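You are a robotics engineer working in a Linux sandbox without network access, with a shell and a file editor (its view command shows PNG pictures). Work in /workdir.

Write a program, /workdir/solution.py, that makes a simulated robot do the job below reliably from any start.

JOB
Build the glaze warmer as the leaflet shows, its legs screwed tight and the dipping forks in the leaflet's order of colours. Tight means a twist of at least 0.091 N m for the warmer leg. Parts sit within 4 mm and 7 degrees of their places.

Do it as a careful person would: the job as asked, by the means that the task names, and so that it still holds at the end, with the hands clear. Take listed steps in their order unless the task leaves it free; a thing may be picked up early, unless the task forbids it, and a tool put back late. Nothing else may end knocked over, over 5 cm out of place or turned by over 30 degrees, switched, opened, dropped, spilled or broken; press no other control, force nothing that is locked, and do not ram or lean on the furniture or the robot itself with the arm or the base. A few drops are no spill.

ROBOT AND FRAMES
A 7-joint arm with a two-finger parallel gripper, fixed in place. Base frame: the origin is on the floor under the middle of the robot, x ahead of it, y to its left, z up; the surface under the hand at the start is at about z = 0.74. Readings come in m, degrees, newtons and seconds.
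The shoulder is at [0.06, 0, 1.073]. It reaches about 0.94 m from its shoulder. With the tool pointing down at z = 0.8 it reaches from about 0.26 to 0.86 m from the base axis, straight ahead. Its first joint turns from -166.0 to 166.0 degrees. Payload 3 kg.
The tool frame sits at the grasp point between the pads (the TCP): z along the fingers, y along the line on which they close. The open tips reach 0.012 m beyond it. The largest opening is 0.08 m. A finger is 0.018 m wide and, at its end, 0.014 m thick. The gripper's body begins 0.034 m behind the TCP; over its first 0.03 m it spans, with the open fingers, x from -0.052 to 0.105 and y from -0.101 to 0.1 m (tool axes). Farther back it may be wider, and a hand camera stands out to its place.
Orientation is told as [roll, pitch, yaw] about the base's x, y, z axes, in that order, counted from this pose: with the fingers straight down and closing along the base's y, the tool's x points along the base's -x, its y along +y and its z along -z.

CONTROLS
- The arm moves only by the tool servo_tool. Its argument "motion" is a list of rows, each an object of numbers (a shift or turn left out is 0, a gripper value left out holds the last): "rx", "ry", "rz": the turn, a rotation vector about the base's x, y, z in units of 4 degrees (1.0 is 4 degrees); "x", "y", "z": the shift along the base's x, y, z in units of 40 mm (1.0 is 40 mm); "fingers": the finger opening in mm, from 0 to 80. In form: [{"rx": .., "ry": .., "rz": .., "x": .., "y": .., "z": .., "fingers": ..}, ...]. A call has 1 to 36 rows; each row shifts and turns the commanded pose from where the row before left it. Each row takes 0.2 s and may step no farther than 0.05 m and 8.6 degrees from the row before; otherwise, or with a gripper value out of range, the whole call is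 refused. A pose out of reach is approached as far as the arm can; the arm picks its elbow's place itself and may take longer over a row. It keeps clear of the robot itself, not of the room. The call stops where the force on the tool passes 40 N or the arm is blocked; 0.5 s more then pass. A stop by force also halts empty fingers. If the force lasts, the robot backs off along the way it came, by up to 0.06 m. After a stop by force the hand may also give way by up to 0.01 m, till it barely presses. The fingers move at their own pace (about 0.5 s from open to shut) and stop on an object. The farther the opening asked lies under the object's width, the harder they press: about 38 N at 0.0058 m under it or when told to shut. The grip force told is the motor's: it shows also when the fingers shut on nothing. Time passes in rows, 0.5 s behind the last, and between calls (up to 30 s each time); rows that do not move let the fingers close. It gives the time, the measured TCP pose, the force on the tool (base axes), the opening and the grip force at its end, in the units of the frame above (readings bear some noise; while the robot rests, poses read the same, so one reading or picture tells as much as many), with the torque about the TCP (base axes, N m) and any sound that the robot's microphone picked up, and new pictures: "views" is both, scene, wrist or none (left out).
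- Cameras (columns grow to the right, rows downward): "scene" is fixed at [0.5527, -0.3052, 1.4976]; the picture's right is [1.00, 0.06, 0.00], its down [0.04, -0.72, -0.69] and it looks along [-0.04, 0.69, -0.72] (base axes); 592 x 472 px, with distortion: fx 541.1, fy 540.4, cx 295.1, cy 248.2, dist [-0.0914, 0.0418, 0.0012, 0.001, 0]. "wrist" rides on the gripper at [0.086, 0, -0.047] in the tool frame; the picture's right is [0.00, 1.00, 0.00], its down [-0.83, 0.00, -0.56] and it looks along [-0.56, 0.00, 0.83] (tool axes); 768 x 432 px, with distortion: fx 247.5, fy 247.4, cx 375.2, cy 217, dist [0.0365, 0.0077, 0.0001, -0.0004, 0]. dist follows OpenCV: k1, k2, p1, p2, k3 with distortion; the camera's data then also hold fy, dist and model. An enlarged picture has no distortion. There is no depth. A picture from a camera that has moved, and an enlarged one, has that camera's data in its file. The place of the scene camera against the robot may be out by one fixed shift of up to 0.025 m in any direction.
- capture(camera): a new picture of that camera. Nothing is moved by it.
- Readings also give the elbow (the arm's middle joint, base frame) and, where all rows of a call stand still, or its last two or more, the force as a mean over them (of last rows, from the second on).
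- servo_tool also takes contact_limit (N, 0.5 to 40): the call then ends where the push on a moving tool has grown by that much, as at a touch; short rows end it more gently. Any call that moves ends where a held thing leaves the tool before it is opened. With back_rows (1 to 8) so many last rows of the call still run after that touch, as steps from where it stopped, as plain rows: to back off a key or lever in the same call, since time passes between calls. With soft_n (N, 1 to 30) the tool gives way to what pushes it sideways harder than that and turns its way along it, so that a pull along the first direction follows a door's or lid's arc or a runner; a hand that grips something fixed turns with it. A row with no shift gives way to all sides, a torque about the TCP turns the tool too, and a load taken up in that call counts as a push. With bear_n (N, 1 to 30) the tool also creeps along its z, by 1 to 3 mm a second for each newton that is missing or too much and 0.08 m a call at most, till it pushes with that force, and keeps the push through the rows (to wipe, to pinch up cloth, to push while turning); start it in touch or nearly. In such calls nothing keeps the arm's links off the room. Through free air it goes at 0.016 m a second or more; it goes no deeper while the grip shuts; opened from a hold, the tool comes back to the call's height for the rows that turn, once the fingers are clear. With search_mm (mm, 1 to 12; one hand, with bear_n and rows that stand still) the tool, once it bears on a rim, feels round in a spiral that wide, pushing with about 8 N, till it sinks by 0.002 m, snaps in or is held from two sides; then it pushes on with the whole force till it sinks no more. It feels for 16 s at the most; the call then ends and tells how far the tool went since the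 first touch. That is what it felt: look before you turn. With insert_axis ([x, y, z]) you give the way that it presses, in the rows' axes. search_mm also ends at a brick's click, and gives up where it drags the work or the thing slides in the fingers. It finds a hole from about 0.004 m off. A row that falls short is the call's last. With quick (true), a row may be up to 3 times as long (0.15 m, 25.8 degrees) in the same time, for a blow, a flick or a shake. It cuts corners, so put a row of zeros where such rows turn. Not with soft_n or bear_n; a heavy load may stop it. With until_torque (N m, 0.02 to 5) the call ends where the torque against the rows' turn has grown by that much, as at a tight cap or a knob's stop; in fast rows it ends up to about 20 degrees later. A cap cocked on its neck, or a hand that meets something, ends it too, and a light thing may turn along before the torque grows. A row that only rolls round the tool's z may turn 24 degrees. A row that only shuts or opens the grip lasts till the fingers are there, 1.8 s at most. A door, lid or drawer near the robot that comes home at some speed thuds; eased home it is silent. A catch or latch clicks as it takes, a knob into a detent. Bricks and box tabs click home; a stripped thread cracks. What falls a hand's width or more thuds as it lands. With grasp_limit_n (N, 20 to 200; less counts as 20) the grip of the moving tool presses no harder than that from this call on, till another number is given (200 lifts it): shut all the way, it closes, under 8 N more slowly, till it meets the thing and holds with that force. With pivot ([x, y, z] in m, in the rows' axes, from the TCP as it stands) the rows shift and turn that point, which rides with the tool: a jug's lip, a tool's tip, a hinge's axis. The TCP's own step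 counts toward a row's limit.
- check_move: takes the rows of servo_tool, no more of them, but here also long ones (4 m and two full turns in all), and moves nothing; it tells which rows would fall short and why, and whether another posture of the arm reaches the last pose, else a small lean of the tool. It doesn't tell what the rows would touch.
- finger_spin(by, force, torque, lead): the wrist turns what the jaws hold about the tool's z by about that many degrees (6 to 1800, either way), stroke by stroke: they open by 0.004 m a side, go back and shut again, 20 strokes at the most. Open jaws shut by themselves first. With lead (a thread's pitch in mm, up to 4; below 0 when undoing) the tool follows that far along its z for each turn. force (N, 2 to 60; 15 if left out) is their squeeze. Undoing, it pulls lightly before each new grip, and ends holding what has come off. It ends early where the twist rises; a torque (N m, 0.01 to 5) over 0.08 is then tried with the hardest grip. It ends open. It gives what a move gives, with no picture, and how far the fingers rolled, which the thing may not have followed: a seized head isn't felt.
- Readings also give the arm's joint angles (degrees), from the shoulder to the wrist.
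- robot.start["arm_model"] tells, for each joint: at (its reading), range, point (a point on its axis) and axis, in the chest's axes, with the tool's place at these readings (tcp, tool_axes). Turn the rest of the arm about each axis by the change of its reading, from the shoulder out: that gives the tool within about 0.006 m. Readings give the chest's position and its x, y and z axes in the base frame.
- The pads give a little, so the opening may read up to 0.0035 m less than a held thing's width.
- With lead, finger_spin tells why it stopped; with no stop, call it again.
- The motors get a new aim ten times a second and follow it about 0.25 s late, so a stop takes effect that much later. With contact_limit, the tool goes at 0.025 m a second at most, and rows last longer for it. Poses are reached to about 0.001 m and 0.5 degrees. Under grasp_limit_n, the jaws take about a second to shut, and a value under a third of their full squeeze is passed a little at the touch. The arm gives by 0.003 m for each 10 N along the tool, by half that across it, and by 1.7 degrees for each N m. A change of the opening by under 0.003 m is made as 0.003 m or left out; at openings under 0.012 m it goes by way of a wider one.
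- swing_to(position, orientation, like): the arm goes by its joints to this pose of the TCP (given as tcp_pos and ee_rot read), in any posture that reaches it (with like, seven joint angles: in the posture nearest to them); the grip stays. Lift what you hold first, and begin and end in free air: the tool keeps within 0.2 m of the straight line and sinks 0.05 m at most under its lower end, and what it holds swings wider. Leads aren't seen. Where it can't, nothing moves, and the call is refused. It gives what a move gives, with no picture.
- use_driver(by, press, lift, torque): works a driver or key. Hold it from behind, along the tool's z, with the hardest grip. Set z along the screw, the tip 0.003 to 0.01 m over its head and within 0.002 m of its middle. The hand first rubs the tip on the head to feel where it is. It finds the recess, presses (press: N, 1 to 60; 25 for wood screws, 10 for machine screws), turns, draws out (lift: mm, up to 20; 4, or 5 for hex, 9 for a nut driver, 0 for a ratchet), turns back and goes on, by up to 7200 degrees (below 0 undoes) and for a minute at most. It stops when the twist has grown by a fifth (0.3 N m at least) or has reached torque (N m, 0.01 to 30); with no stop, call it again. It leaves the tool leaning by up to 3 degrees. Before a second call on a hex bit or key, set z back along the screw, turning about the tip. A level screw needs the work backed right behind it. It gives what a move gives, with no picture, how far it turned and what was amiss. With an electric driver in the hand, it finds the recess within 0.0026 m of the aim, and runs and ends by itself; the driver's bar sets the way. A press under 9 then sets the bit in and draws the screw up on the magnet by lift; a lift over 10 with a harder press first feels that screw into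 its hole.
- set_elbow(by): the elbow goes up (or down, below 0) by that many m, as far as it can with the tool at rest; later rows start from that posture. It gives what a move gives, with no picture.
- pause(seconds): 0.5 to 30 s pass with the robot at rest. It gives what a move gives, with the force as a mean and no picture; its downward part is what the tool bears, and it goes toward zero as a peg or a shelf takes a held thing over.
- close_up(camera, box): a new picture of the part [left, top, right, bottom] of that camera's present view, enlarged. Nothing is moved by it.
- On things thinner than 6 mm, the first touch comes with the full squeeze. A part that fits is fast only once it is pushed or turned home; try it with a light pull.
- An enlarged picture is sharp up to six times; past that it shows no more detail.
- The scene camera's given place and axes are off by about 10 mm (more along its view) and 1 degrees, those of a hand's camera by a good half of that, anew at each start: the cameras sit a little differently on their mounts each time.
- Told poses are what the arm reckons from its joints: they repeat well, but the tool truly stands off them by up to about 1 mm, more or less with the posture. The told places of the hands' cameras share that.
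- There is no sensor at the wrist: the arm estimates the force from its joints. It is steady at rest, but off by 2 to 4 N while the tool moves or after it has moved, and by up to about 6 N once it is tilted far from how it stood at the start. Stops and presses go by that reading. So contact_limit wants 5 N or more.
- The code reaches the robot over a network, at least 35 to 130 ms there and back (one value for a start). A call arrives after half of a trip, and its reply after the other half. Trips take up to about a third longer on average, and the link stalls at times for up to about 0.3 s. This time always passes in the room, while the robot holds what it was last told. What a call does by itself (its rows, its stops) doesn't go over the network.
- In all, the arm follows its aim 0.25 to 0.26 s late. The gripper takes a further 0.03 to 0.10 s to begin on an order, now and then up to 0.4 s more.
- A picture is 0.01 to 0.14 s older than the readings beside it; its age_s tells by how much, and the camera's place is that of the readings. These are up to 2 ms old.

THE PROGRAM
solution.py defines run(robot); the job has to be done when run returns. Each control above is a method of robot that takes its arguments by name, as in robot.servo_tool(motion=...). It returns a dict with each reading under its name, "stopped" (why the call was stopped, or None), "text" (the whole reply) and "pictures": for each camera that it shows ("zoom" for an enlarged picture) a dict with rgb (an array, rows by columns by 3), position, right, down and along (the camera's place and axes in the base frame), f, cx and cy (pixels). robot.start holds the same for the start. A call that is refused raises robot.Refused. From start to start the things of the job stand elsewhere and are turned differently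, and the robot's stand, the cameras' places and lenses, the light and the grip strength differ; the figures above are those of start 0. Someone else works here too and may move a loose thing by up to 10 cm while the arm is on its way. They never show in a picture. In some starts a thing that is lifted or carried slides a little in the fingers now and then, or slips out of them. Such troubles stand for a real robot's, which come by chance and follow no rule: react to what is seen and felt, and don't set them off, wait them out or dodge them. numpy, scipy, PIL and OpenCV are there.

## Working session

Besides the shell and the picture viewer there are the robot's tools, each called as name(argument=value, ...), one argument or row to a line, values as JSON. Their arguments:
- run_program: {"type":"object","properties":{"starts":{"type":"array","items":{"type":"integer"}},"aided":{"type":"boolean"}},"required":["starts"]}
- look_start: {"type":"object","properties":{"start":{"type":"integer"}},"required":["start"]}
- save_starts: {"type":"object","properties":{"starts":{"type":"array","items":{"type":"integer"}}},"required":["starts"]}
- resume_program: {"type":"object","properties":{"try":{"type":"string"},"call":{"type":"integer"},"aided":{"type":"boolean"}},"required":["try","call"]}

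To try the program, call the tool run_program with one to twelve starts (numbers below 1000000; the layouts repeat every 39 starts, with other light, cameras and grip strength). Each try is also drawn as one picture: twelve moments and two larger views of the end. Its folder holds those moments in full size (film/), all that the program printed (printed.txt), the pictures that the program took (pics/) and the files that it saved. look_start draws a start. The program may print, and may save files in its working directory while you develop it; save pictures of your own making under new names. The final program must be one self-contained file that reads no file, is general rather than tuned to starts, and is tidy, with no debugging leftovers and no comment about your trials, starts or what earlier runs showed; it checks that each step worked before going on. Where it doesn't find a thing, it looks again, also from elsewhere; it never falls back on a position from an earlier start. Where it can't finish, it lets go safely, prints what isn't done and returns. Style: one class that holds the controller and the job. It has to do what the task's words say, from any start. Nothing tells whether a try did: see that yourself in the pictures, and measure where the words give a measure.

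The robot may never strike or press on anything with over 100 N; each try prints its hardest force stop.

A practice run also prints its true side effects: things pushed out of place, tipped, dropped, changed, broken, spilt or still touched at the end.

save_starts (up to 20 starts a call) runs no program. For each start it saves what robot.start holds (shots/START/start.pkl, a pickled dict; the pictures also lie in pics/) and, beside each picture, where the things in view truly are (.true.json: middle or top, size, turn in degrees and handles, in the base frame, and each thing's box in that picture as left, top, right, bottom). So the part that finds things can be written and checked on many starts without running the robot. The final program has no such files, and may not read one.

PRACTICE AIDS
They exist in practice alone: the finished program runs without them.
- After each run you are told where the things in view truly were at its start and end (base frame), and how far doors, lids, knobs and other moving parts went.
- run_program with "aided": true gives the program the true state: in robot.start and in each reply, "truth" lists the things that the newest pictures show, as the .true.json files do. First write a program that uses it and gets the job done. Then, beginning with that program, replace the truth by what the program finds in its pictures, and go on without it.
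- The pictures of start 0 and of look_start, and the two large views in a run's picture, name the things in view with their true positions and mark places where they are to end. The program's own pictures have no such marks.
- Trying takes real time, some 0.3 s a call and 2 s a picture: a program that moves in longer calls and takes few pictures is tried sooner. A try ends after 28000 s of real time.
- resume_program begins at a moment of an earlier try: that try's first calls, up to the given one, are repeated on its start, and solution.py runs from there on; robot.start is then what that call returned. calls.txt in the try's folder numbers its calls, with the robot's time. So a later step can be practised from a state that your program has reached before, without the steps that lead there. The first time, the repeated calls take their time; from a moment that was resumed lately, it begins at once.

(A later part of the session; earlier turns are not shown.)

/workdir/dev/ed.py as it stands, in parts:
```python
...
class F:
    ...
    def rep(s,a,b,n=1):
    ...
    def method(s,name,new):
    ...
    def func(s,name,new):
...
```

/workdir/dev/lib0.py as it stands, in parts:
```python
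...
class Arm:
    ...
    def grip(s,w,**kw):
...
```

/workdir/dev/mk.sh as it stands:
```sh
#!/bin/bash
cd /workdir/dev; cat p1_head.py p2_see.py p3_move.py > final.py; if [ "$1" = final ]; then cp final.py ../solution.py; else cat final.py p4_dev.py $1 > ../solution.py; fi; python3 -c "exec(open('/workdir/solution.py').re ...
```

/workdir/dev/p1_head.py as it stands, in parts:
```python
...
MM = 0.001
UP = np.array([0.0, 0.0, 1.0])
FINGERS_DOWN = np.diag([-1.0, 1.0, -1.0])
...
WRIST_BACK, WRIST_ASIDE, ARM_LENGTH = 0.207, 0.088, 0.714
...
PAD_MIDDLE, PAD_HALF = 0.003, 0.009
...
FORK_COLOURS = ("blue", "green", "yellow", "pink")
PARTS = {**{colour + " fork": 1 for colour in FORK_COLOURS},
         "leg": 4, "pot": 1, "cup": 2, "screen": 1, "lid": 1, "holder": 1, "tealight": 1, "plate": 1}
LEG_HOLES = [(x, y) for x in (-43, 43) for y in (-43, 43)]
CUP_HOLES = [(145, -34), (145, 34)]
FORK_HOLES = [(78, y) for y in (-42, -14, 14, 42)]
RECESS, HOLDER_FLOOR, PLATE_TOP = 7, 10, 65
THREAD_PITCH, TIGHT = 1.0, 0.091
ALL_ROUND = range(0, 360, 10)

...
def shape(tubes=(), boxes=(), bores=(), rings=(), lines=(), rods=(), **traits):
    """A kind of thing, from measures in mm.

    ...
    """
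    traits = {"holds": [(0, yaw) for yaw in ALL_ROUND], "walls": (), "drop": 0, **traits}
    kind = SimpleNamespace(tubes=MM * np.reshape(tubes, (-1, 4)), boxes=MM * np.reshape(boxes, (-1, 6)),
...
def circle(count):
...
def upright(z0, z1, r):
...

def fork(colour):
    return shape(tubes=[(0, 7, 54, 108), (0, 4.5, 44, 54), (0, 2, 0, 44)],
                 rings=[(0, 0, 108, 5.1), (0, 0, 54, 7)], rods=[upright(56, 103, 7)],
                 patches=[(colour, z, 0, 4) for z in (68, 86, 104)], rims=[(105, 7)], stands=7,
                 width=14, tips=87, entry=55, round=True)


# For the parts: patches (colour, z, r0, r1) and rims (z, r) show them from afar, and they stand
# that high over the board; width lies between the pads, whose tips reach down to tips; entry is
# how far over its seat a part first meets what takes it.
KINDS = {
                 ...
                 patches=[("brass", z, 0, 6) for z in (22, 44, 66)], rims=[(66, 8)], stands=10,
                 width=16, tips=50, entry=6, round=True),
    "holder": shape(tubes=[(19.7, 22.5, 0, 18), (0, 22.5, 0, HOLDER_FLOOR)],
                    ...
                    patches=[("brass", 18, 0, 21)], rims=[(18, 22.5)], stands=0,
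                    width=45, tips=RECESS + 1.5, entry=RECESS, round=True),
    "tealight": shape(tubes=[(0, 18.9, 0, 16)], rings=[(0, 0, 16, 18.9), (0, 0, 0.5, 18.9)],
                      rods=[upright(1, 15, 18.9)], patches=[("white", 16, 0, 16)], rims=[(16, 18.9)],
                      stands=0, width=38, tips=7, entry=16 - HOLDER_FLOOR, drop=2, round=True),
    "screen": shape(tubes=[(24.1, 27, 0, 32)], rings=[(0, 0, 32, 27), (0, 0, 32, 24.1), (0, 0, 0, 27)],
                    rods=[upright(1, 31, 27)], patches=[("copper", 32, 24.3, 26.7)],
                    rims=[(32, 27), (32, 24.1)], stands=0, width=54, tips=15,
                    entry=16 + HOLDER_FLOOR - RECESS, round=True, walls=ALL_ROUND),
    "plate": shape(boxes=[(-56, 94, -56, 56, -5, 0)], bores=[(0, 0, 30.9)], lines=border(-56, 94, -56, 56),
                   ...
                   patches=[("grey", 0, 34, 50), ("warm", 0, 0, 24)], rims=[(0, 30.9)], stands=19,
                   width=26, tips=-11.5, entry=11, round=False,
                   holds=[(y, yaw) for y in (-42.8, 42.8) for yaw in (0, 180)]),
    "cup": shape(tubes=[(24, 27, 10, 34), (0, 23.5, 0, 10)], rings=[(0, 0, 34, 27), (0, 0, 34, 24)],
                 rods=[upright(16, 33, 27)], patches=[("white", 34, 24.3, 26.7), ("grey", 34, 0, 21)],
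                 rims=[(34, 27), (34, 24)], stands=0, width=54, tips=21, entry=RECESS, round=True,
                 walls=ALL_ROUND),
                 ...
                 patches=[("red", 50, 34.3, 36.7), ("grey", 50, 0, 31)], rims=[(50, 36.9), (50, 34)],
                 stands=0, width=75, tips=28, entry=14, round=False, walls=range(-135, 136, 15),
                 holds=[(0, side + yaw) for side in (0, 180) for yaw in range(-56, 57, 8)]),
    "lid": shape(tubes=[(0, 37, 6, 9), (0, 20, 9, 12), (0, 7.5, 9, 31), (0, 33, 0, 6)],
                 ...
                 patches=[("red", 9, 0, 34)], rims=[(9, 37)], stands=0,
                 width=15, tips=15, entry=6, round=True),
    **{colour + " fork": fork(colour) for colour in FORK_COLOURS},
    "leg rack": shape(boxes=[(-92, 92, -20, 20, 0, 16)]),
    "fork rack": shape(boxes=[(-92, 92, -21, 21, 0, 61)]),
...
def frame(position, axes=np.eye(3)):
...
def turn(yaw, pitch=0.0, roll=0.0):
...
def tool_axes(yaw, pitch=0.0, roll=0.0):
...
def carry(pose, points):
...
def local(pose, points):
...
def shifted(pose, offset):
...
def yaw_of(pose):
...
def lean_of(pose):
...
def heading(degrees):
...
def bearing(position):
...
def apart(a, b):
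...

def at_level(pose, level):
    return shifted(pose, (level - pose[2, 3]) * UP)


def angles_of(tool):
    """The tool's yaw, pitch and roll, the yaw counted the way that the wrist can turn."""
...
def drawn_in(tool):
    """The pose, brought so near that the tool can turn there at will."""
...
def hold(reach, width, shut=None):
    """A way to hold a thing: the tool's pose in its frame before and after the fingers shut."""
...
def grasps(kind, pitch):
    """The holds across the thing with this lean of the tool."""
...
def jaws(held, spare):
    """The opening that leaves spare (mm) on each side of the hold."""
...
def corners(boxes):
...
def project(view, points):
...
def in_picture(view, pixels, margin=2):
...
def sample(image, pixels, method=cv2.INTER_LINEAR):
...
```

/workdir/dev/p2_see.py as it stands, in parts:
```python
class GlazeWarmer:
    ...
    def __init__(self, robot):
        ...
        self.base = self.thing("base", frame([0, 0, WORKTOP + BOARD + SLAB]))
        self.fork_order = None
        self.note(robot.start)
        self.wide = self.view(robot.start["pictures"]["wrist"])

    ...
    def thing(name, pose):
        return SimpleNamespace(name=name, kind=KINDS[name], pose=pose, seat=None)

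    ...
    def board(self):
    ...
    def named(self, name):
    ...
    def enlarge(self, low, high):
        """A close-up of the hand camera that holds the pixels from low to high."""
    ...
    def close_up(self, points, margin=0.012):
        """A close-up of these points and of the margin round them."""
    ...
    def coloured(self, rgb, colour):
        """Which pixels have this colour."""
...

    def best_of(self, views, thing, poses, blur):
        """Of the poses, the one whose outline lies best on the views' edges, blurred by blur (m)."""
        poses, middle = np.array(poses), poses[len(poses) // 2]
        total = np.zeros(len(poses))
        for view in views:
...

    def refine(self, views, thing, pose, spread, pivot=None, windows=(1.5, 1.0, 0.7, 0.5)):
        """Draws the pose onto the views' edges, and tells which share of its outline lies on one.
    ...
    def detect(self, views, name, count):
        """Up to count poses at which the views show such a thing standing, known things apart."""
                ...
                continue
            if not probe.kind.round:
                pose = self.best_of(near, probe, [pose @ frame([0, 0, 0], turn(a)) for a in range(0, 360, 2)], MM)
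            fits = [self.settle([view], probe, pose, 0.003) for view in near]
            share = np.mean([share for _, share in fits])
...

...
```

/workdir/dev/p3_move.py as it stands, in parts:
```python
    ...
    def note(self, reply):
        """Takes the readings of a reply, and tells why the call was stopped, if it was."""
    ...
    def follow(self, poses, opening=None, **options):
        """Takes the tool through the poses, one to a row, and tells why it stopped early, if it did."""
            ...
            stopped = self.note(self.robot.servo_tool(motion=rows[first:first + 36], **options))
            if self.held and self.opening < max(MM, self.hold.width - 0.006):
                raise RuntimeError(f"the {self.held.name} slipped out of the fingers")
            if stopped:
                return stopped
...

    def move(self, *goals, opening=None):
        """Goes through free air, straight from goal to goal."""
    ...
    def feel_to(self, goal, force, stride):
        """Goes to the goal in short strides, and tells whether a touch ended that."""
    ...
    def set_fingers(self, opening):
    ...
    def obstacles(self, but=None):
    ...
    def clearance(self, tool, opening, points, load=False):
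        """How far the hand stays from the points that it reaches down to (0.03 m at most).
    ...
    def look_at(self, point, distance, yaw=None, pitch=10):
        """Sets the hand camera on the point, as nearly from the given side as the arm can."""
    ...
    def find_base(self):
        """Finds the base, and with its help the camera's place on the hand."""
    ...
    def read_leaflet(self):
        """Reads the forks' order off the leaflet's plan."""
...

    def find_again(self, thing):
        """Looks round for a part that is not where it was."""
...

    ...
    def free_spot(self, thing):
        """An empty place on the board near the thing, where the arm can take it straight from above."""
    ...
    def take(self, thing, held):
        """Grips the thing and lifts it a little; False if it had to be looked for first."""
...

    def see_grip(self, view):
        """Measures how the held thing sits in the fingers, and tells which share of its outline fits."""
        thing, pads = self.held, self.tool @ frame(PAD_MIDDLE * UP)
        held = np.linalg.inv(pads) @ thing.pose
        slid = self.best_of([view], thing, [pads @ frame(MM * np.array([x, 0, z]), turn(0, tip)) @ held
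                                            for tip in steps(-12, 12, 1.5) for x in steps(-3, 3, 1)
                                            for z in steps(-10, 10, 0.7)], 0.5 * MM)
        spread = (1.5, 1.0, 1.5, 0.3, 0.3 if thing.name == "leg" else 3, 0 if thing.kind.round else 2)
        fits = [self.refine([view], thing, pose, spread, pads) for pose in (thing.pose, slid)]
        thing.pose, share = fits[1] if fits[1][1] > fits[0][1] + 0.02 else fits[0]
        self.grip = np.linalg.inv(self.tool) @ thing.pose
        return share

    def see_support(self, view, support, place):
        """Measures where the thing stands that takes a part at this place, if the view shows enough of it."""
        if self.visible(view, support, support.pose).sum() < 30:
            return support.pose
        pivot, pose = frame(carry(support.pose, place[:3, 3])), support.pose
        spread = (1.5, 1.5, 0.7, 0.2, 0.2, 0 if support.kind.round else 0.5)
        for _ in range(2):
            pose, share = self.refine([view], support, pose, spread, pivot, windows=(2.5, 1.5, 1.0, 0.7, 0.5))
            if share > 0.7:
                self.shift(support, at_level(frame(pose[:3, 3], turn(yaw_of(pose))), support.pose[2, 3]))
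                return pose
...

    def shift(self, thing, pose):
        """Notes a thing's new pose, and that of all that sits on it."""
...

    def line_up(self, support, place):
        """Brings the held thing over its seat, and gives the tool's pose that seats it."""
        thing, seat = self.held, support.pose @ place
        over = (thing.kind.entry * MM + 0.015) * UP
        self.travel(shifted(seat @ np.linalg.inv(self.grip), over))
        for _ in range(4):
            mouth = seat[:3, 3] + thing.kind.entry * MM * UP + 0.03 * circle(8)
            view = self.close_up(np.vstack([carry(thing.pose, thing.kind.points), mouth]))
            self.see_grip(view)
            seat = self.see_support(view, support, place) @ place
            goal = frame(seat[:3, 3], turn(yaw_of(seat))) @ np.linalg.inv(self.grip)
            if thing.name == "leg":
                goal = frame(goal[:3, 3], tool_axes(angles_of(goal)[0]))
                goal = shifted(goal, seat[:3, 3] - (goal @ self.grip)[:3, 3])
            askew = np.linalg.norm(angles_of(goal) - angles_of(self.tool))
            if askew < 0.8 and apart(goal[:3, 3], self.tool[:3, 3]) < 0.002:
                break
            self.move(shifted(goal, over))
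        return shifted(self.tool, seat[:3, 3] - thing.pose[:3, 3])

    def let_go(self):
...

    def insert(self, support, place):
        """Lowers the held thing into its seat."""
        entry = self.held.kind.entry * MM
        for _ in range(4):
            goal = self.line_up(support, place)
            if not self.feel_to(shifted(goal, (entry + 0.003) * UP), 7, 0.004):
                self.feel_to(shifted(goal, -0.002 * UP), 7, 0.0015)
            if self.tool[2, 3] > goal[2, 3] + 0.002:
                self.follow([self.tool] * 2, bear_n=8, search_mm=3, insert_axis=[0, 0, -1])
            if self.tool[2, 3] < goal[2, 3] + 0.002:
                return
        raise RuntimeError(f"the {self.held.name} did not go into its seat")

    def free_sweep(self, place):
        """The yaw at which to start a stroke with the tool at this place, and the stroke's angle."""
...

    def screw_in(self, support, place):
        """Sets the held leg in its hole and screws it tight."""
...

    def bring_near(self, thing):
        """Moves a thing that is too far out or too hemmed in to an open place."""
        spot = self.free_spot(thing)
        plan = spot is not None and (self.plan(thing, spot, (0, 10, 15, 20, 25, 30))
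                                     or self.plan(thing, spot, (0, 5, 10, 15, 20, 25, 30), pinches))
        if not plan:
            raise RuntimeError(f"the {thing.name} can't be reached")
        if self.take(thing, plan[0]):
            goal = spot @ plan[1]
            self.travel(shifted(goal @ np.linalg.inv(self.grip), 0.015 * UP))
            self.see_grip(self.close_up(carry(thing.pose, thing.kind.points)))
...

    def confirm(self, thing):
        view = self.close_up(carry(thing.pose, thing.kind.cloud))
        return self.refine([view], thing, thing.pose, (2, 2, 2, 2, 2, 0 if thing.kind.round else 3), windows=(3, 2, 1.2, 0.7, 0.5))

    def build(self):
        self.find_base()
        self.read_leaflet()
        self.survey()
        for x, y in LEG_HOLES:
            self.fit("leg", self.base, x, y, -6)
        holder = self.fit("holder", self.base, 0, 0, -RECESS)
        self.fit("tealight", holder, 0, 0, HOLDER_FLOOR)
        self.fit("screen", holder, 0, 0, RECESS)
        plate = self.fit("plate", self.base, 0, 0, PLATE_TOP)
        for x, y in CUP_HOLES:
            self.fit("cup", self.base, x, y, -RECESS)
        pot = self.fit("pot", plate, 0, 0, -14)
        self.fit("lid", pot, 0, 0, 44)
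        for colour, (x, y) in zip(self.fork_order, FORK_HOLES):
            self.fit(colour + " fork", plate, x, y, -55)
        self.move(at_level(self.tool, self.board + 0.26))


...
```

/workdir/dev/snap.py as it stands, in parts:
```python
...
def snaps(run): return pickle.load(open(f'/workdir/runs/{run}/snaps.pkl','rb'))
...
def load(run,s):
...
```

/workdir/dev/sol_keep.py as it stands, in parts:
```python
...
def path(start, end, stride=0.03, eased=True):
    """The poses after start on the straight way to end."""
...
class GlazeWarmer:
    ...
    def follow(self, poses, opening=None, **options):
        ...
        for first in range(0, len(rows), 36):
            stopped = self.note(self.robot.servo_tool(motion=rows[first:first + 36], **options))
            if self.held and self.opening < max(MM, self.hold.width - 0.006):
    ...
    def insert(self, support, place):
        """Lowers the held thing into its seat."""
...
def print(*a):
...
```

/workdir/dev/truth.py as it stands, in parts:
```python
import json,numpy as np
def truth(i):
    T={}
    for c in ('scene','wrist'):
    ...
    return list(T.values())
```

View /workdir/dev/t.png

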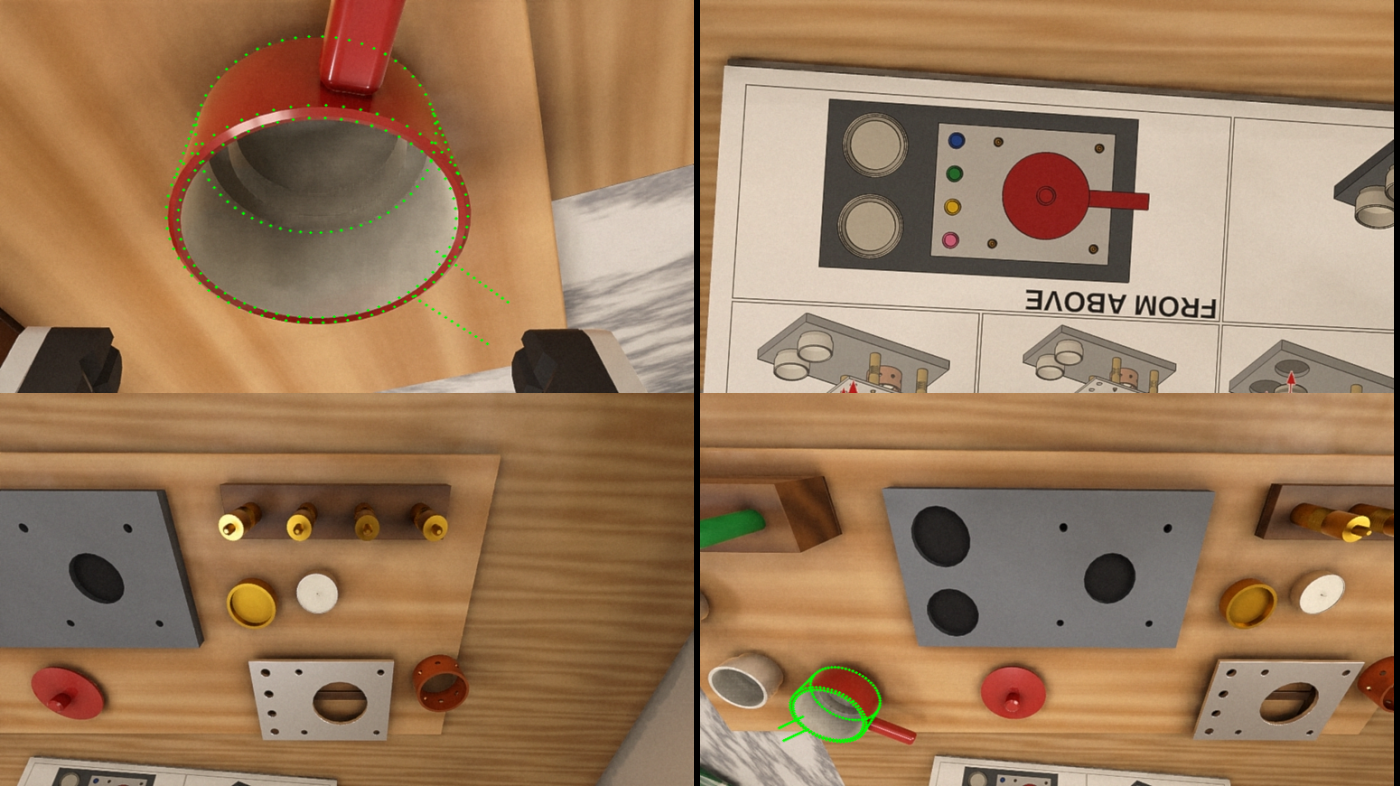

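```bash
cd /workdir/runs; python3 - <<'E'
import re,glob,collections,numpy as np
np.set_printoptions(suppress=True,precision=1,linewidth=200)
C=collections.Counter(); Z=collections.defaultdict(list)
for f in glob.glob('/workdir/runs/01[56]*/log.txt'):
    s=open(f).read()
    for m in re.finditer(r'plan (.*) pick \[(.*?)\] put \[(.*?)\] w ([\d.]+)',s):
        p=np.array(m[2].split(),float); C[m[1].split()[-1],round(np.hypot(*p[1:]))]+=1
    for part in s.split('FIT ')[1:]:
        n=part.split(' real')[0].split()[-1]
        m=list(re.finditer(r'goal \[(.*?)\]\n',part))
        if not m: continue
        g=np.array(m[-1][1].split(),float); rest=part[m[-1].end():].splitlines()
        z=[np.array(re.search(r'-> \[(.*?)\]',l)[1].split(),float)[2] for l in rest if 'contact_limit' in l]
        Z[n].append(z[-1]-g[2])
print(sorted(C.items()))
for k,v in Z.items(): print(k,np.percentile(v,[0,10,50,90,100]))
E
python3 - <<'E'
import sys; sys.path.insert(0,'/workdir/dev')
from truth import truth
import numpy as np,collections
R=collections.defaultdict(list)
for i in range(39):
    for t in truth(i): R[t['name'] if 'fork' not in t['name'] else 'fork'].append(np.hypot(t['centre'][0]-.06,t['centre'][1]))
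for k,v in R.items(): print(k,len(v),np.round(np.percentile(v,[0,50,90,100]),3))
E
```

```text
[(('cup', 5), 7), (('cup', 10), 13), (('fork', 0), 40), (('holder', 0), 10), (('leg', 0), 43), (('lid', 0), 10), (('plate', 0), 10), (('pot', 0), 8), (('pot', 15), 2), (('pot', 25), 1), (('pot', 30), 2), (('screen', 0), 10), (('screen', 20), 1), (('tealight', 0), 11)]
leg [2.  2.4 3.  3.4 3.5]
holder [-0.9 -0.7 -0.1  0.1  1.6]
tealight [-1.8 -0.4  0.1  1.8  1.9]
screen [-1.1 -0.1  0.1  0.4  8.9]
plate [-0.3  0.1  0.4  8.3 11.7]
cup [-0.6 -0.3  0.   0.5  8.5]
pot [-1.6 -0.3  0.5  1.2  1.9]
lid [-0.6 -0.6 -0.3  0.5  1. ]
fork [-2.2 -1.7 -1.1 -0.7 53. ]
warmer base 39 [0.478 0.571 0.633 0.651]
candle holder 39 [0.531 0.612 0.725 0.794]
tealight 39 [0.526 0.645 0.742 0.844]
wind screen 39 [0.55  0.718 0.78  0.828]
top plate 39 [0.634 0.738 0.816 0.822]
glaze pot 39 [0.694 0.798 0.874 0.904]
glaze pot lid 39 [0.621 0.721 0.789 0.816]
dip cup 78 [0.515 0.701 0.775 0.866]
fork 156 [0.449 0.608 0.672 0.747]
warmer leg 117 [0.442 0.566 0.646 0.686]
```

```bash
cd /workdir/runs; for d in 016*; do grep -B7 -A2 'search_mm' $d/log.txt | grep -v close_up | sed "s/^/${d#016_start} /" | sed 's/STOP stopped in row \([0-9]*\): the force on the tool changed.*/TOUCH\1/; s/ T\[[^]]*\]//; s/servo_tool/sv/; s/contact_limit/cl/; s/  */ /g' | cut -c1-250; done | grep -v -- '--$' | head -60
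```

```text
37 #174 t641 sv 1 {} -> [514.8 335.1 829.4] [0.4, 0.9, 43.8] F[0.1, 1.7, -1.3] w53.4
37 grip share 0.64 [-4.01 0.59 29.44] axis [0.69 0.79]
37 support holder n 49 share 0.92 shift [ 0.12 -0.07 0.13] dyaw -0.00; held-seat [-0.89 -0.87 34.81] lean 0.45
37 goal [515.69 335.97 794.59]
37 #176 t643 sv 4 {'cl': 7} -> [515. 335.1 816.4] [0.3, 0.9, 43.8] F[0.1, 1.4, -0.7] w53.4
37 #177 t646 sv 16 {'cl': 7} -> [515.5 336.8 803.5] [0.4, 0.8, 43.8] F[-0.2, 0.7, 1.9] w53.4 TOUCH12
37 #178 t651 sv 2 {'bear_n': 8, 'search_mm': 3, 'insert_axis': [0, 0, -1]} -> [517.5 336.6 791.6] [0.4, 1.6, 43.8] F[-0.1, 1.7, -1.2] w52.8 STOP stopped in row 2: it sank and bears again, or is held from two sides; the commanded pose is now the measu
37 TEXT mean force: [-0.31, 1.1, 4.88] | the tool went since the first touch: [0.0017, -0.0002, -0.0116] | stopped in row 2: it sank and bears again, or is held from two sides; the commanded pose is now the measured one
37 #179 t652 sv 1 {} -> [517.5 336.7 791.6] [0.4, 1.6, 43.8] F[0.0, 1.7, -1.0] w59.7
37 #312 t862 sv 1 {} -> [580.1 287. 947.4] [0.9, 1.7, 42.6] F[0.6, 0.1, -0.2] w12.8
37 grip share 0.91 [ -8.29 1.36 101.84] axis [2.37 0.8 ]
37 support plate n 55 share 1.00 shift [-0.08 0.04 -0.14] dyaw 0.00; held-seat [ 0.07 0.76 70.57] lean 0.67
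37 goal [580.03 286.24 876.83]
37 #314 t864 sv 4 {'cl': 7} -> [580.1 286.5 935.3] [0.9, 1.7, 42.6] F[0.5, 0.5, -0.7] w12.8
37 #315 t867 sv 36 {'cl': 7} -> [580.6 286.8 926.1] [0.9, 1.7, 42.6] F[-0.6, 0.9, 2.1] w12.8 TOUCH10
37 #316 t873 sv 2 {'bear_n': 8, 'search_mm': 3, 'insert_axis': [0, 0, -1]} -> [581.6 285.6 922.8] [0.7, 1.6, 42.6] F[-1.4, 0.7, 5.8] w12.8 STOP stopped in row 2: it sank and bears again, or is held from two sides; the commanded pose is now the measur
37 TEXT mean force: [-0.17, 0.44, 7.0] | the tool went since the first touch: [0.0011, -0.0009, -0.0024] | stopped in row 2: it sank and bears again, or is held from two sides; the commanded pose is now the measured one
37 #317 t874 sv 3 {} -> [580.6 287.9 944.1] [0.9, 2.4, 42.6] F[0.4, 0.9, 0.0] w12.8
4 #201 t692 sv 1 {} -> [395.1 297.1 812.3] [0.4, -9.7, 145.1] F[-0.3, 0.2, -0.2] w52.0
4 grip share 0.77 [ 8.16 0.06 31.1 ] axis [-9.41 0.67]
4 support base n 119 share 0.99 shift [-0.09 0.14 0.24] dyaw -0.02; held-seat [ 0.59 -0.23 22.31] lean 0.37
4 goal [394.51 297.33 789.99]
4 #203 t694 sv 4 {'cl': 7} -> [393.8 297.9 799.6] [0.4, -9.7, 145.1] F[-0.7, 0.9, -0.2] w52.0
4 #204 t696 sv 8 {'cl': 7} -> [393.7 297.9 798.5] [0.4, -9.7, 145.1] F[-1.2, 0.3, 1.0] w52.0 TOUCH3
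4 #205 t700 sv 2 {'bear_n': 8, 'search_mm': 3, 'insert_axis': [0, 0, -1]} -> [395.7 297. 791.6] [0.1, -9.1, 145.6] F[-0.6, 0.8, 1.6] w52.0 STOP stopped in row 2: it sank and bears again, or is held from two sides; the commanded pose is now the measur
4 TEXT mean force: [-0.44, 0.45, 6.21] | the tool went since the first touch: [0.0018, -0.0008, -0.0066] | stopped in row 2: it sank and bears again, or is held from two sides; the commanded pose is now the measured one
4 #206 t701 sv 1 {} -> [395.7 297. 791.6] [0.1, -9.1, 145.6] F[-0.9, 0.5, 0.7] w59.8
7 #279 t824 sv 14 {} -> [609.9 -3.4 942.8] [-0.3, 0.0, -0.4] F[-0.4, -0.5, 1.3] w12.7
7 grip share 0.97 [ 1.69 0.18 95.17] axis [-0.36 0.09]
7 support plate n 108 share 1.00 shift [-1.6 0.17 -0.01] dyaw -0.80; held-seat [-0.84 0.21 72.68] lean 0.53
7 goal [610.74 -3.61 870.12]
7 #281 t826 sv 4 {'cl': 7} -> [610.3 -3.9 928.7] [-0.3, 0.0, -0.4] F[0.3, -0.4, 0.9] w12.7
7 #282 t828 sv 36 {'cl': 7} -> [610.3 -3.9 923.1] [-0.3, 0.0, -0.4] F[0.6, 0.1, 0.0] w12.7 TOUCH7
7 #283 t849 sv 2 {'bear_n': 8, 'search_mm': 3, 'insert_axis': [0, 0, -1]} -> [612. -4.1 866.2] [-0.3, -0.4, -0.6] F[0.1, -1.8, 8.0] w12.7
7 TEXT mean force: [0.94, -0.8, 6.48] | the tool went since the first touch: [0.0005, -0.0003, -0.0029]
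7 #284 t851 sv 1 {} -> [612.1 -3.9 865.8] [-0.2, -0.2, -0.6] F[0.6, 0.0, 0.9] w19.5
```

```bash
cd /workdir/dev; mkdir -p bak2; cp p*.py bak2/; python3 - <<'E'
from ed import F
with F('p1_head.py') as f:
    f.rep('''THREAD_PITCH, TIGHT = 1.0, 0.091
''','''THREAD_PITCH, THREAD_TURNS = 1.0, 3
TIGHT = 0.091
''')
    f.rep('''"walls": (), "drop": 0, **traits}''','''"walls": (), "drop": 0, "slim": False, "tail": None, **traits}''')
    f.rep('''    traits = {"holds": [(0, yaw) for yaw in ALL_ROUND], "walls": (), "drop": 0, "slim": False, "tail": None, **traits}''',
          '''    traits = {"holds": [(0, yaw) for yaw in ALL_ROUND], "walls": (), "drop": 0, "round": True,
              "slim": False, "tail": None, **traits}''')
    f.func('fork','''def fork(colour):
    return shape(tubes=[(0, 6.8, 55, 108), (0, 4.5, 44, 55), (0, 2, 0, 44)],
                 rings=[(0, 0, 108, 5), (0, 0, 55.2, 6.8)], rods=[upright(57, 101, 6.78)],
                 patches=[(colour, z, 0, 4) for z in (68, 86, 104)], rims=[(105, 7)], stands=7,
                 width=13.6, tips=80, slack=17, entry=55, slim=True)''')
    f.rep('''# For the parts: patches (colour, z, r0, r1) and rims (z, r) show them from afar, and they stand
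# that high over the board; width lies between the pads, whose tips reach down to tips; entry is
# how far over its seat a part first meets what takes it.''','''# For the parts: patches (colour, z, r0, r1) and rims (z, r) show them from afar, a tail (colour,
# points) shows which way they face, and they stand that high over the board. width lies between
# the pads, whose tips reach down to tips; a part may slide by slack and still be held well; slim
# ones lie in the pads' grooves. A part first meets what takes it entry over its seat, and is let
# go drop over it.''')
    f.rep("width=16, tips=50, entry=6, round=True","width=16, tips=40, slack=17, entry=3, drop=THREAD_TURNS * THREAD_PITCH, slim=True")
    f.rep("tips=RECESS + 1.5, entry=RECESS, round=True","tips=RECESS + 1.5, slack=6, entry=RECESS")
    f.rep("tips=7, entry=16 - HOLDER_FLOOR, drop=2, round=True","tips=7, slack=6, entry=16 - HOLDER_FLOOR, drop=2")
    f.rep('''width=54, tips=15,
                    entry=16 + HOLDER_FLOOR - RECESS, round=True, walls''','''width=54, tips=15, slack=11,
                    entry=16 + HOLDER_FLOOR - RECESS, walls''')
    f.rep('''                   width=26, tips=-11.5, entry=11, round=False,
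''','''                   tail=("grey", [(x, y, 0) for x in (58, 66, 89) for y in (-50, -28, 0, 28, 50)]),
                   width=26, tips=-11.5, slack=7, entry=11, round=False,
''')
    f.rep("tips=21, entry=RECESS, round=True,","tips=21, slack=8, entry=RECESS,")
    f.rep('''                 stands=0, width=75, tips=28, entry=14, round=False, walls=range(-135, 136, 15),
''','''                 tail=("red", [(-x, 0, 41) for x in range(46, 85, 3)]), stands=0,
                 width=75, tips=28, slack=14, entry=14, round=False, walls=range(-135, 136, 15),
''')
    f.rep("tips=15, entry=6, round=True","tips=15, slack=10, entry=6")
    f.rep('''    "leg rack": shape(''','''    "board": shape(boxes=[(0, 0, 0, 0, 0, 0)]),
    "leg rack": shape(''')
    f.rep('''def at_level(pose, level):''','''def levelled(pose, level):
    return at_level(frame(pose[:3, 3], turn(yaw_of(pose))), level)


def misfit(kind, a, b):
    """How far the thing's edges lie apart at most in the two poses."""
    return np.linalg.norm(carry(a, kind.points) - carry(b, kind.points), axis=1).max()


def at_level(pose, level):''')
with F('p2_see.py') as f:
    f.rep('''        self.fork_order = None
''','''        self.ground = self.thing("board", np.eye(4))
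        self.fork_order, self.floor, self.lost_at = None, None, None
''')
    f.rep('''pose=pose, seat=None)''','''pose=pose, home=pose, seat=None, tight=False)''')
    f.rep('''    def best_of(self, views, thing, poses, blur):
        """Of the poses, the one whose outline lies best on the views' edges, blurred by blur (m)."""
        poses, middle = np.array(poses), poses[len(poses) // 2]
''','''    def best_of(self, views, thing, middle, poses, blur):
        """Of the poses round middle, the one whose outline lies best on the edges, blurred by blur (m)."""
        poses = np.array(poses)
''')
    f.method('settle','''    def facing(self, views, thing, pose):
        """Turns the pose about its upright till the thing's tail lies where the views show it."""
        colour, marks = thing.kind.tail
        poses = np.array([pose @ frame([0, 0, 0], turn(angle)) for angle in range(0, 360, 2)])
        points, votes = np.array([carry(pose, MM * np.array(marks)) for pose in poses]), 0
        for view in views:
            pixels = project(view, points)
            votes = votes + (self.coloured(sample(view.rgb, pixels), colour) & in_picture(view, pixels)).sum(1)
        return self.best_of(views, thing, pose, poses[votes >= 0.7 * votes.max()], MM)

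    def settle(self, views, thing, pose, within, depths=(0,)):
        """Fits a standing thing within that distance (m) of the pose, nearer or farther by depths (mm)."""
        sight = pose[:3, 3] - views[0].pose[:3, 3]
        cell = max(within / 7, 0.6 * MM)
        span = steps(-within, within, cell)
        pose = self.best_of(views, thing, pose, [shifted(pose, [x, y, 0] + sight / sight[2] * z * MM)
                                                 for z in depths for x in span for y in span], 0.6 * cell)
        if thing.kind.tail:
            pose = self.facing(views, thing, pose)
        if not thing.kind.round:
            pose = self.best_of(views, thing, pose, [pose @ frame([0, 0, 0], turn(a)) for a in steps(-6, 6, 0.5)], cell)
        return self.refine(views, thing, pose, (3, 3, 1.5, 0, 0, 0 if thing.kind.round else 3))
''')
    f.rep('''            if not probe.kind.round:
                pose = self.best_of(near, probe, [pose @ frame([0, 0, 0], turn(a)) for a in range(0, 360, 2)], MM)
''','''            if probe.kind.tail:
                pose = self.facing(near, probe, pose)
''')
with F('p3_move.py') as f:
    f.rep('''            if self.held and self.opening < max(MM, self.hold.width - 0.006):
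                raise RuntimeError(f"the {self.held.name} slipped out of the fingers")
''','''            if self.held and self.opening < MM:
                thing, self.held = self.held, None
                self.lose(thing, "slipped out of the fingers")
''')
    f.method('travel','''    def route(self, goal, opening=None):
        """The corners of a level way from here to over the goal that clears all that stands there."""
        points, route = self.obstacles(), [self.tool, goal]
        if max(map(stretch, path(*route))) > max(ARM_LENGTH - 0.01, *map(stretch, route)) + MM:
            route = [self.tool, drawn_in(self.tool), drawn_in(goal), goal]
        level, opening = max(self.tool[2, 3], goal[2, 3]), max(self.opening, opening or 0)
        for a, b in zip(route, route[1:]):
            for pose in [a] + path(a, b, 0.012, eased=False):
                while self.clearance(at_level(pose, level), opening, points, True) < (0.019 if self.held else 0.014):
                    level += 0.005
        return [at_level(pose, level) for pose in route]

    def travel(self, goal, opening=None):
        route = self.route(goal, opening)
        if opening is not None and route[0][2, 3] > self.tool[2, 3] + MM:
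            self.move(route[0])
        self.move(*route, goal, opening=opening)
''')
    f.method('survey','''    def look_round(self):
        """Sets of views: of the place where a part was lost, then of the whole board."""
        if self.lost_at is not None:
            views = []
            for aside, radius in ((0, 0.13), (70, 0.15), (-60, 0.25)):
                self.look_at(self.lost_at, 0.2 + radius, bearing(self.lost_at) + aside)
                views.append(self.close_up(self.lost_at + radius * circle(12)))
                yield views
        for places, aside in (((-0.28, 0, 0.28), 0), ((0.42, 0.14, -0.14, -0.42), 20), ((-0.35, -0.1, 0.1, 0.35), -30)):
            views = []
            for along in places:
                place = self.middle + along * heading(self.outward - 90) + 0.11 * heading(self.outward)
                self.look_at(place, 0.37, self.outward + aside, 0)
                views.append(self.enlarge((115, 5), (635, 297)))
            yield views

    def missing(self):
        return {name: count - len(self.named(name)) for name, count in PARTS.items() if len(self.named(name)) < count}

    def survey(self):
        """Finds the parts that aren't accounted for."""
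        rounds = self.look_round()
        while self.missing():
            views = next(rounds, None)
            if views is None:
                raise RuntimeError("not found: " + ", ".join(self.missing()))
            for name, count in self.missing().items():
                self.things += [self.thing(name, pose) for pose in self.detect(views, name, count)]

    def note_racks(self):
        """Adds the racks that the parts stand in, and the stretch of board that all of them span."""
        for rack, names in (("leg rack", ["leg"]), ("fork rack", [colour + " fork" for colour in FORK_COLOURS])):
            row = np.array([thing.pose[:3, 3] for name in names for thing in self.named(name)])
            x, y, _ = np.linalg.svd(row - row.mean(0))[2][0]
            pose = frame(row.mean(0), turn(np.degrees(np.arctan2(y, x))))
            self.things.append(self.thing(rack, at_level(pose, self.board)))
        self.things.append(self.thing("plate rest", at_level(self.named("plate")[0].pose, self.board)))
        self.floor = cv2.convexHull(np.float32([point[:2] for thing in self.things if thing.name != "leaflet"
                                                for point in ([thing.pose[:3, 3]] if len(thing.kind.tubes)
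                                                              else carry(thing.pose, corners(thing.kind.boxes)))]))
''')
    f.method('find_again','''    def lose(self, thing, how):
        """Strikes a part off the stock, so that it is looked for again, and breaks off the work."""
        self.lost_at = at_level(thing.pose, self.board)[:3, 3]
        self.things = [other for other in self.things if other is not thing]
        raise RuntimeError(f"the {thing.name} {how}")

    def track_base(self):
        """Finds the base again, with all that it bears, within 0.12 m of where it was."""
        base, span = self.base, steps(-0.12, 0.12, 0.006)
        for aside in (0, 40, -40):
            self.look_at(self.middle, 0.38, self.outward + aside)
            view, pose = self.close_up(self.middle + 0.2 * circle(12)), base.pose
            for _ in range(2):
                pose, share = self.settle([view], base, self.settle([view], base, pose, 0.012)[0], 0.003)
                if share > 0.6:
                    return self.shift(base, at_level(pose, base.pose[2, 3]))
                turned = [base.pose @ frame([0, 0, 0], turn(angle)) for angle in range(-30, 31, 3)]
                pose = self.best_of([view], base, base.pose, [
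                    self.best_of([view], base, pose, [shifted(pose, [x, y, 0]) for x in span for y in span], 0.003)
                    for pose in turned], 0.003)
        raise RuntimeError("the base was not found again")
''')
    f.method('take','''    def take(self, thing, held, seat):
        """Grips the thing and lifts it to carry it to the seat; False if it lies otherwise than was planned for."""
        kind, planned = thing.kind, thing.pose
        for _ in range(4):
            self.travel(at_level(thing.pose @ held.reach, thing.pose[2, 3] + kind.top + 0.04), jaws(held, 5))
            sweep = np.hypot(*kind.cloud[:, :2].T).max() * circle(12) + kind.top * UP
            view = self.close_up(carry(thing.pose, np.vstack([kind.cloud, sweep])))
            pose, share = self.settle([view], thing, thing.pose, 0.008)
            if share < 0.6:
                self.lose(thing, "is not where it was")
            off, thing.pose, thing.home = misfit(kind, pose, thing.pose), pose, pose
            if misfit(kind, pose, planned) > 0.012:
                return False
            if off < 0.005:
                break
        tool = thing.pose @ held.reach
        self.move(at_level(tool, thing.pose[2, 3] + kind.top + 0.022))
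        if self.feel_to(tool, 8, 0.004):
            self.things = [other for other in self.things if other.seat or other.name not in PARTS]
            self.lose(thing, "could not be reached for something in the way")
        self.set_fingers(0)
        if not max(MM, held.width - 0.004) < self.opening < held.width + 0.004:
            self.lose(thing, "was missed by the fingers")
        self.held, self.hold, self.grip = thing, held, np.linalg.inv(held.shut)
        self.grip[[0, 2], 3] += local(self.tool, tool[:3, 3])[[0, 2]]
        self.follow(path(self.tool, shifted(self.tool, 0.012 * UP), 0.004))
        self.move(self.route(self.over(seat))[0])
        self.see_grip(self.close_up(self.reach_of_held()))
        if local(thing.pose, self.tool[:3, 3])[2] - held.shut[2, 3] > kind.slack * MM:
            raise RuntimeError(f"the {thing.name} slid too far in the fingers")
        return True

    def over(self, seat):
        """The tool's pose that holds the held thing a little over the mouth of this seat."""
        return shifted(seat @ np.linalg.inv(self.grip), (self.held.kind.entry * MM + 0.02) * UP)

    def reach_of_held(self):
        """Points that span the held thing, also if it has slid."""
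        points = carry(self.held.pose, self.held.kind.points)
        return np.vstack([points, points - self.held.kind.slack * MM * UP])
''')
    f.method('see_grip','''    def see_grip(self, view):
        """Measures how the held thing sits in the fingers, be it slid or tipped."""
        def best(pose, *ranges):
            held = np.linalg.inv(pads) @ pose
            return self.best_of([view], thing, pose, [
                shifted(pads @ frame([x * MM, y * MM, 0], turn(0, tip)) @ held, -sunk * MM * UP)
                for x, y, sunk, tip in product(*ranges)], 0.5 * MM)

        thing, kind, pads = self.held, self.held.kind, self.tool @ frame(PAD_MIDDLE * UP)
        slid = best(thing.pose, steps(-2, 2, 1), steps(-3, 3, 0.75), steps(-3, kind.top / MM - kind.tips, 0.8), [0])
        tipped = best(slid, steps(-3, 3, 1), [0], steps(-6, 6, 0.8), steps(-15, 15, 1.5))
        fits = []
        for pose, play, doubt in ((thing.pose, 0.3, 0), (slid, 0.3, 0.02), (tipped, 2, 0.12 if kind.slim else 0.04)):
            spread = (1.5, 1.0, 1.5, play, play if kind.slim else 3, 0 if kind.round else 2)
            pose, share = self.refine([view], thing, pose, spread, pads)
            fits.append((share - doubt, pose))
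        share, thing.pose = max(fits, key=lambda fit: fit[0])
        self.grip = np.linalg.inv(self.tool) @ thing.pose
        return share
''')
    f.rep('''at_level(frame(pose[:3, 3], turn(yaw_of(pose))), support.pose[2, 3])''','''levelled(pose, support.pose[2, 3])''')
    f.method('line_up','''    def line_up(self, support, place):
        """Brings the held thing over its seat, and gives the tool's pose that seats it."""
        thing, seat = self.held, support.pose @ place
        self.travel(self.over(seat))
        for _ in range(4):
            mouth = seat[:3, 3] + thing.kind.entry * MM * UP + 0.03 * circle(8)
            view = self.close_up(np.vstack([self.reach_of_held(), mouth]))
            self.see_grip(view)
            seat = self.see_support(view, support, place) @ place
            goal = self.over(levelled(seat, seat[2, 3]))
            if thing.kind.slim and np.linalg.norm(angles_of(goal)[1:]) < 1.5:
                plumb = frame(goal[:3, 3], tool_axes(angles_of(goal)[0]))
                goal = shifted(plumb, ((goal - plumb) @ self.grip)[:3, 3])
            askew = np.linalg.norm(angles_of(goal) - angles_of(self.tool))
            if askew < 0.8 and apart(goal[:3, 3], self.tool[:3, 3]) < 0.002:
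                break
            self.move(goal)
        return shifted(self.tool, seat[:3, 3] - thing.pose[:3, 3])
''')
    f.method('insert','''    def insert(self, support, place):
        """Lowers the held thing into its seat."""
        entry = self.held.kind.entry * MM
        short = min(0.002, entry / 2)
        for _ in range(4):
            goal = self.line_up(support, place)
            if not self.feel_to(shifted(goal, (entry + 0.003) * UP), 7, 0.004):
                self.feel_to(shifted(goal, -0.002 * UP), 7, 0.0015)
            if self.tool[2, 3] > goal[2, 3] + short:
                self.follow([self.tool] * 2, bear_n=8, search_mm=3, insert_axis=[0, 0, -1])
            if self.tool[2, 3] < goal[2, 3] + short:
                return
        raise RuntimeError(f"the {self.held.name} did not go into its seat")
''')
    f.method('free_sweep','''    def free_sweep(self, leg, seat):
        """The tool's pose from which to turn a leg at this seat, and the angle of a stroke."""
        place = carry(seat, grasps(leg.kind, 0)[0].shut[:3, 3])
        yaws, points = bearing(place) + np.arange(-70, 171, 10), self.obstacles(but=leg)
        free = [self.clearance(frame(place, tool_axes(yaw)), 0.026, points) > 0.004 for yaw in yaws]
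        sweeps = [(yaws[last], 10 * (last - first)) for last in range(len(yaws))
                  for first in range(max(0, last - 15), last) if all(free[first:last + 1])]
        if not sweeps:
            raise RuntimeError("there is no room to turn the leg")
        start, stroke = max(sweeps, key=lambda sweep: (sweep[1], -abs(sweep[0] - angles_of(self.tool)[0])))
        return frame(place, tool_axes(start)), stroke
''')
    f.method('screw_in','''    def screw_tight(self, leg):
        """Turns a leg that stands in its hole, stroke by stroke, till it is tight."""
        start, stroke = self.free_sweep(leg, leg.pose)
        if np.linalg.norm(start[:3, 3] - self.tool[:3, 3]) > 0.006 or lean_of(self.tool @ frame(0, FINGERS_DOWN)) > 1.5:
            self.set_fingers(0.026)
            self.travel(shifted(start, 0.045 * UP))
            if self.feel_to(shifted(start, 0.002 * UP), 8, 0.004):
                raise RuntimeError("the fingers met something on their way to the leg")
        for turned in range(0, 360 * (THREAD_TURNS + 2), stroke):
            torque = TIGHT * (1.5 if turned < 360 * (THREAD_TURNS + 1) else 1.15)
            stopped = self.note(self.robot.finger_spin(by=stroke, force=15, torque=torque, lead=THREAD_PITCH))
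            if stopped:
                leg.tight = "torque" in stopped
                break
            self.move(frame(self.tool[:3, 3], start[:3, :3]))
        self.let_go(leg)
        if not leg.tight:
            raise RuntimeError("the leg did not come tight")
''')
    f.method('let_go','''    def let_go(self, thing):
        self.held = None
        self.set_fingers(jaws(self.hold, 3))
        self.move(at_level(self.tool, thing.pose[2, 3] + thing.kind.top + 0.04))

    def set_down(self, pose):
        thing = self.held
        self.insert(self.ground, pose)
        self.let_go(thing)
        thing.pose = levelled(thing.pose, pose[2, 3])

    def free_hand(self):
        """Puts back what is held, else lowers it till it rests, and draws the hand back."""
        try:
            if self.held:
                self.set_down(self.held.home)
        except (RuntimeError, self.robot.Refused):
            if self.held:
                self.feel_to(shifted(self.tool, (self.board - self.held.pose[2, 3]) * UP), 6, 0.004)
        self.held = None
        self.set_fingers(min(0.08, self.opening + 0.008))
        self.move(at_level(self.tool, max(self.tool[2, 3], self.board + 0.2)))
''')
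    f.method('bring_near','''    def bring_near(self, thing):
        """Moves a thing that is too far out or too hemmed in to an open place."""
        spot = self.free_spot(thing)
        plan = spot is not None and (self.plan(thing, spot, (0, 10, 15, 20, 25, 30))
                                     or self.plan(thing, spot, (0, 5, 10, 15, 20, 25, 30), pinches))
        if not plan:
            raise RuntimeError(f"the {thing.name} can't be reached")
        if self.take(thing, plan[0], spot @ plan[1]):
            self.set_down(spot @ plan[1])
''')
    f.method('fit','''    # ---- The job ----

    def put_in(self, name, support, place):
        """Takes a loose part of that name and sets it at that place of the support."""
        thing = min((thing for thing in self.named(name) if not thing.seat),
                    key=lambda thing: apart(thing.pose[:3, 3], self.middle))
        loosed = shifted(place, thing.kind.drop * MM * UP)
        plan = self.plan(thing, support.pose @ loosed, (0,) if thing.kind.slim else (0, 5, 10, 15))
        if not plan:
            return self.bring_near(thing)
        held, turned = plan
        if name == "leg":
            start, _ = self.free_sweep(thing, support.pose @ place)
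            turned = frame([0, 0, 0], (np.linalg.inv(support.pose) @ start @ np.linalg.inv(held.shut))[:3, :3])
        if self.take(thing, held, support.pose @ loosed @ turned):
            self.insert(support, loosed @ turned)
            self.held, thing.pose, thing.seat = None, support.pose @ place, (support, place)
            if name != "leg":
                self.let_go(thing)

    def fit(self, name, support, place):
        """Works till a part of that name is seen to sit at that place of the support."""
        troubles = []
        for _ in range(16):
            try:
                if troubles and troubles[-1]:
                    self.free_hand()
                    self.track_base()
                    troubles.append(None)
                self.survey()
                thing = next((thing for thing in self.named(name) if thing.seat and thing.seat[1] is place), None)
                if thing is None:
                    self.put_in(name, support, place)
                elif name == "leg" and not thing.tight:
                    self.screw_tight(thing)
                else:
                    return self.confirm(thing)
            except (RuntimeError, self.robot.Refused) as trouble:
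                troubles.append(trouble)
                if sum(map(bool, troubles)) > 5:
                    raise
                print(f"Trying again, as {trouble}.")
        raise RuntimeError(f"the {name} is not in its place")
''')
    f.method('confirm','''    def confirm(self, thing):
        """Checks that the part sits in its seat, from more sides if the first view leaves a doubt."""
        kind, seen = thing.kind, None
        for aside in (None, 0, 70, -70):
            if aside is not None:
                self.look_at(thing.pose[:3, 3], 0.16 + kind.top, self.outward + aside)
            view = self.close_up(carry(thing.pose, kind.cloud))
            for pose in (thing.pose, None):
                pose = self.settle([view], thing, thing.pose, 0.01)[0] if pose is None else pose
                pose, share = self.refine([view], thing, pose, (2, 2, 1, 2, 2, 0 if kind.round else 3),
                                          windows=(3, 2, 1.2, 0.7, 0.5))
                if share > 0.65:
                    if misfit(kind, pose, thing.pose) < 0.004:
                        return
                    seen = pose
        if thing.tight:
            raise RuntimeError("the leg does not stand true")
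        if seen is None:
            self.lose(thing, "is not seen in its seat")
        thing.pose, thing.seat = seen, None
        raise RuntimeError(f"the {thing.name} sits askew")
''')
    f.method('build','''    def steps(self):
        """The leaflet's steps: each part, what takes it, and its place on that."""
        steps = [("leg", "base", x, y, -6) for x, y in LEG_HOLES]
        steps += [("holder", "base", 0, 0, -RECESS), ("tealight", "holder", 0, 0, HOLDER_FLOOR),
                  ("screen", "holder", 0, 0, RECESS), ("plate", "base", 0, 0, PLATE_TOP)]
        steps += [("cup", "base", x, y, -RECESS) for x, y in CUP_HOLES]
        steps += [("pot", "plate", 0, 0, -14), ("lid", "pot", 0, 0, 44)]
        steps += [(colour + " fork", "plate", x, y, -55) for colour, (x, y) in zip(self.fork_order, FORK_HOLES)]
        return [(name, support, frame(MM * np.array(place, float))) for name, support, *place in steps]

    def build(self):
        left = ["all of the job"]
        try:
            self.find_base()
            self.read_leaflet()
            self.survey()
            self.note_racks()
            steps = self.steps()
            for index, (name, support, place) in enumerate(steps):
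                left = [step[0] for step in steps[index:]]
                self.fit(name, self.named(support)[0], place)
            left = ["the last check"]
            self.look_at(self.middle + 0.08 * UP, 0.24, self.outward + 90)
            for name, support, place in steps:
                if name not in ("leg", "holder", "tealight", "screen"):
                    self.fit(name, self.named(support)[0], place)
            print("The glaze warmer is built.")
        except (RuntimeError, self.robot.Refused) as trouble:
            print(f"Stopped, as {trouble}. Not done: {', '.join(left)}.")
        try:
            self.free_hand()
        except (RuntimeError, self.robot.Refused) as trouble:
            print(f"The hand could not be drawn back, as {trouble}.")
''')
E
./mk.sh final; cat > g1.py <<'E'
from snap import *
import collections
R=collections.defaultdict(list)
for run in sys.argv[1:]:
    S=snaps(run)
    for i,s in enumerate(S):
        if s['tag']=='grip' and S[i-1]['tag']!='grip':
            g,v,t=load(run,s); old=g.grip.copy(); t0=time.time(); sh=g.see_grip(v)
            d=(g.grip[:3,3]-old[:3,3])*1000; tilt=np.degrees(Rotation.from_matrix(g.grip[:3,:3]@old[:3,:3].T).as_rotvec())
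            R[t.name.split()[-1]].append(np.r_[sh,d,tilt[:2],time.time()-t0])
            if sh<.7 or np.abs(d).max()>3.5: print(run,s['call'],t.name,round(sh,2),d,tilt)
for k,v in R.items(): v=np.array(v); print(k,len(v),'min',v.min(0),'med',np.median(v,0),'max',v.max(0))
E
python3 g1.py 016_start{4,7,8,11,12,13,14,29,37} 015_start{4,6}
```

```text
1296 ../solution.py
016_start4 145 holder 0.97 [0.66 0.05 3.77] [0.01 0.05 0.  ]
016_start4 273 green fork 0.93 [ 4.3   0.34 -3.1 ] [-0.25  0.26  0.  ]
016_start7 280 green fork 0.95 [ 4.06  0.2  -4.4 ] [ 0.05  0.22 -0.  ]
016_start8 270 blue fork 0.87 [ 3.8  -1.51 -2.02] [-0.38  0.24 -0.  ]
016_start8 286 green fork 0.94 [ 4.73 -1.79 -3.57] [0.04 0.35 0.  ]
016_start8 327 pink fork 0.98 [ 3.87 -1.11 -1.97] [-0.28  0.27  0.  ]
016_start11 294 green fork 0.94 [ 2.96  1.4  -3.9 ] [ 0.13  0.3  -0.  ]
016_start14 159 tealight 0.95 [-2.05 -1.09  4.91] [ 0.14 -0.3  -0.  ]
016_start37 232 pot 0.87 [0.03 2.94 3.88] [-0.33 -0.62  0.28]
016_start37 291 green fork 0.83 [ 2.76  1.58 -3.83] [0.32 0.3  0.  ]Traceback (most recent call last):
  File "/workdir/dev/g1.py", line 5, in <module>
    S=snaps(run)
  File "/workdir/dev/snap.py", line 7, in snaps
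    def snaps(run): return pickle.load(open(f'/workdir/runs/{run}/snaps.pkl','rb'))
                                       ~~~~^^^^^^^^^^^^^^^^^^^^^^^^^^^^^^^^^^^^^^^
FileNotFoundError: [Errno 2] No such file or directory: '/workdir/runs/015_start4/snaps.pkl'
```

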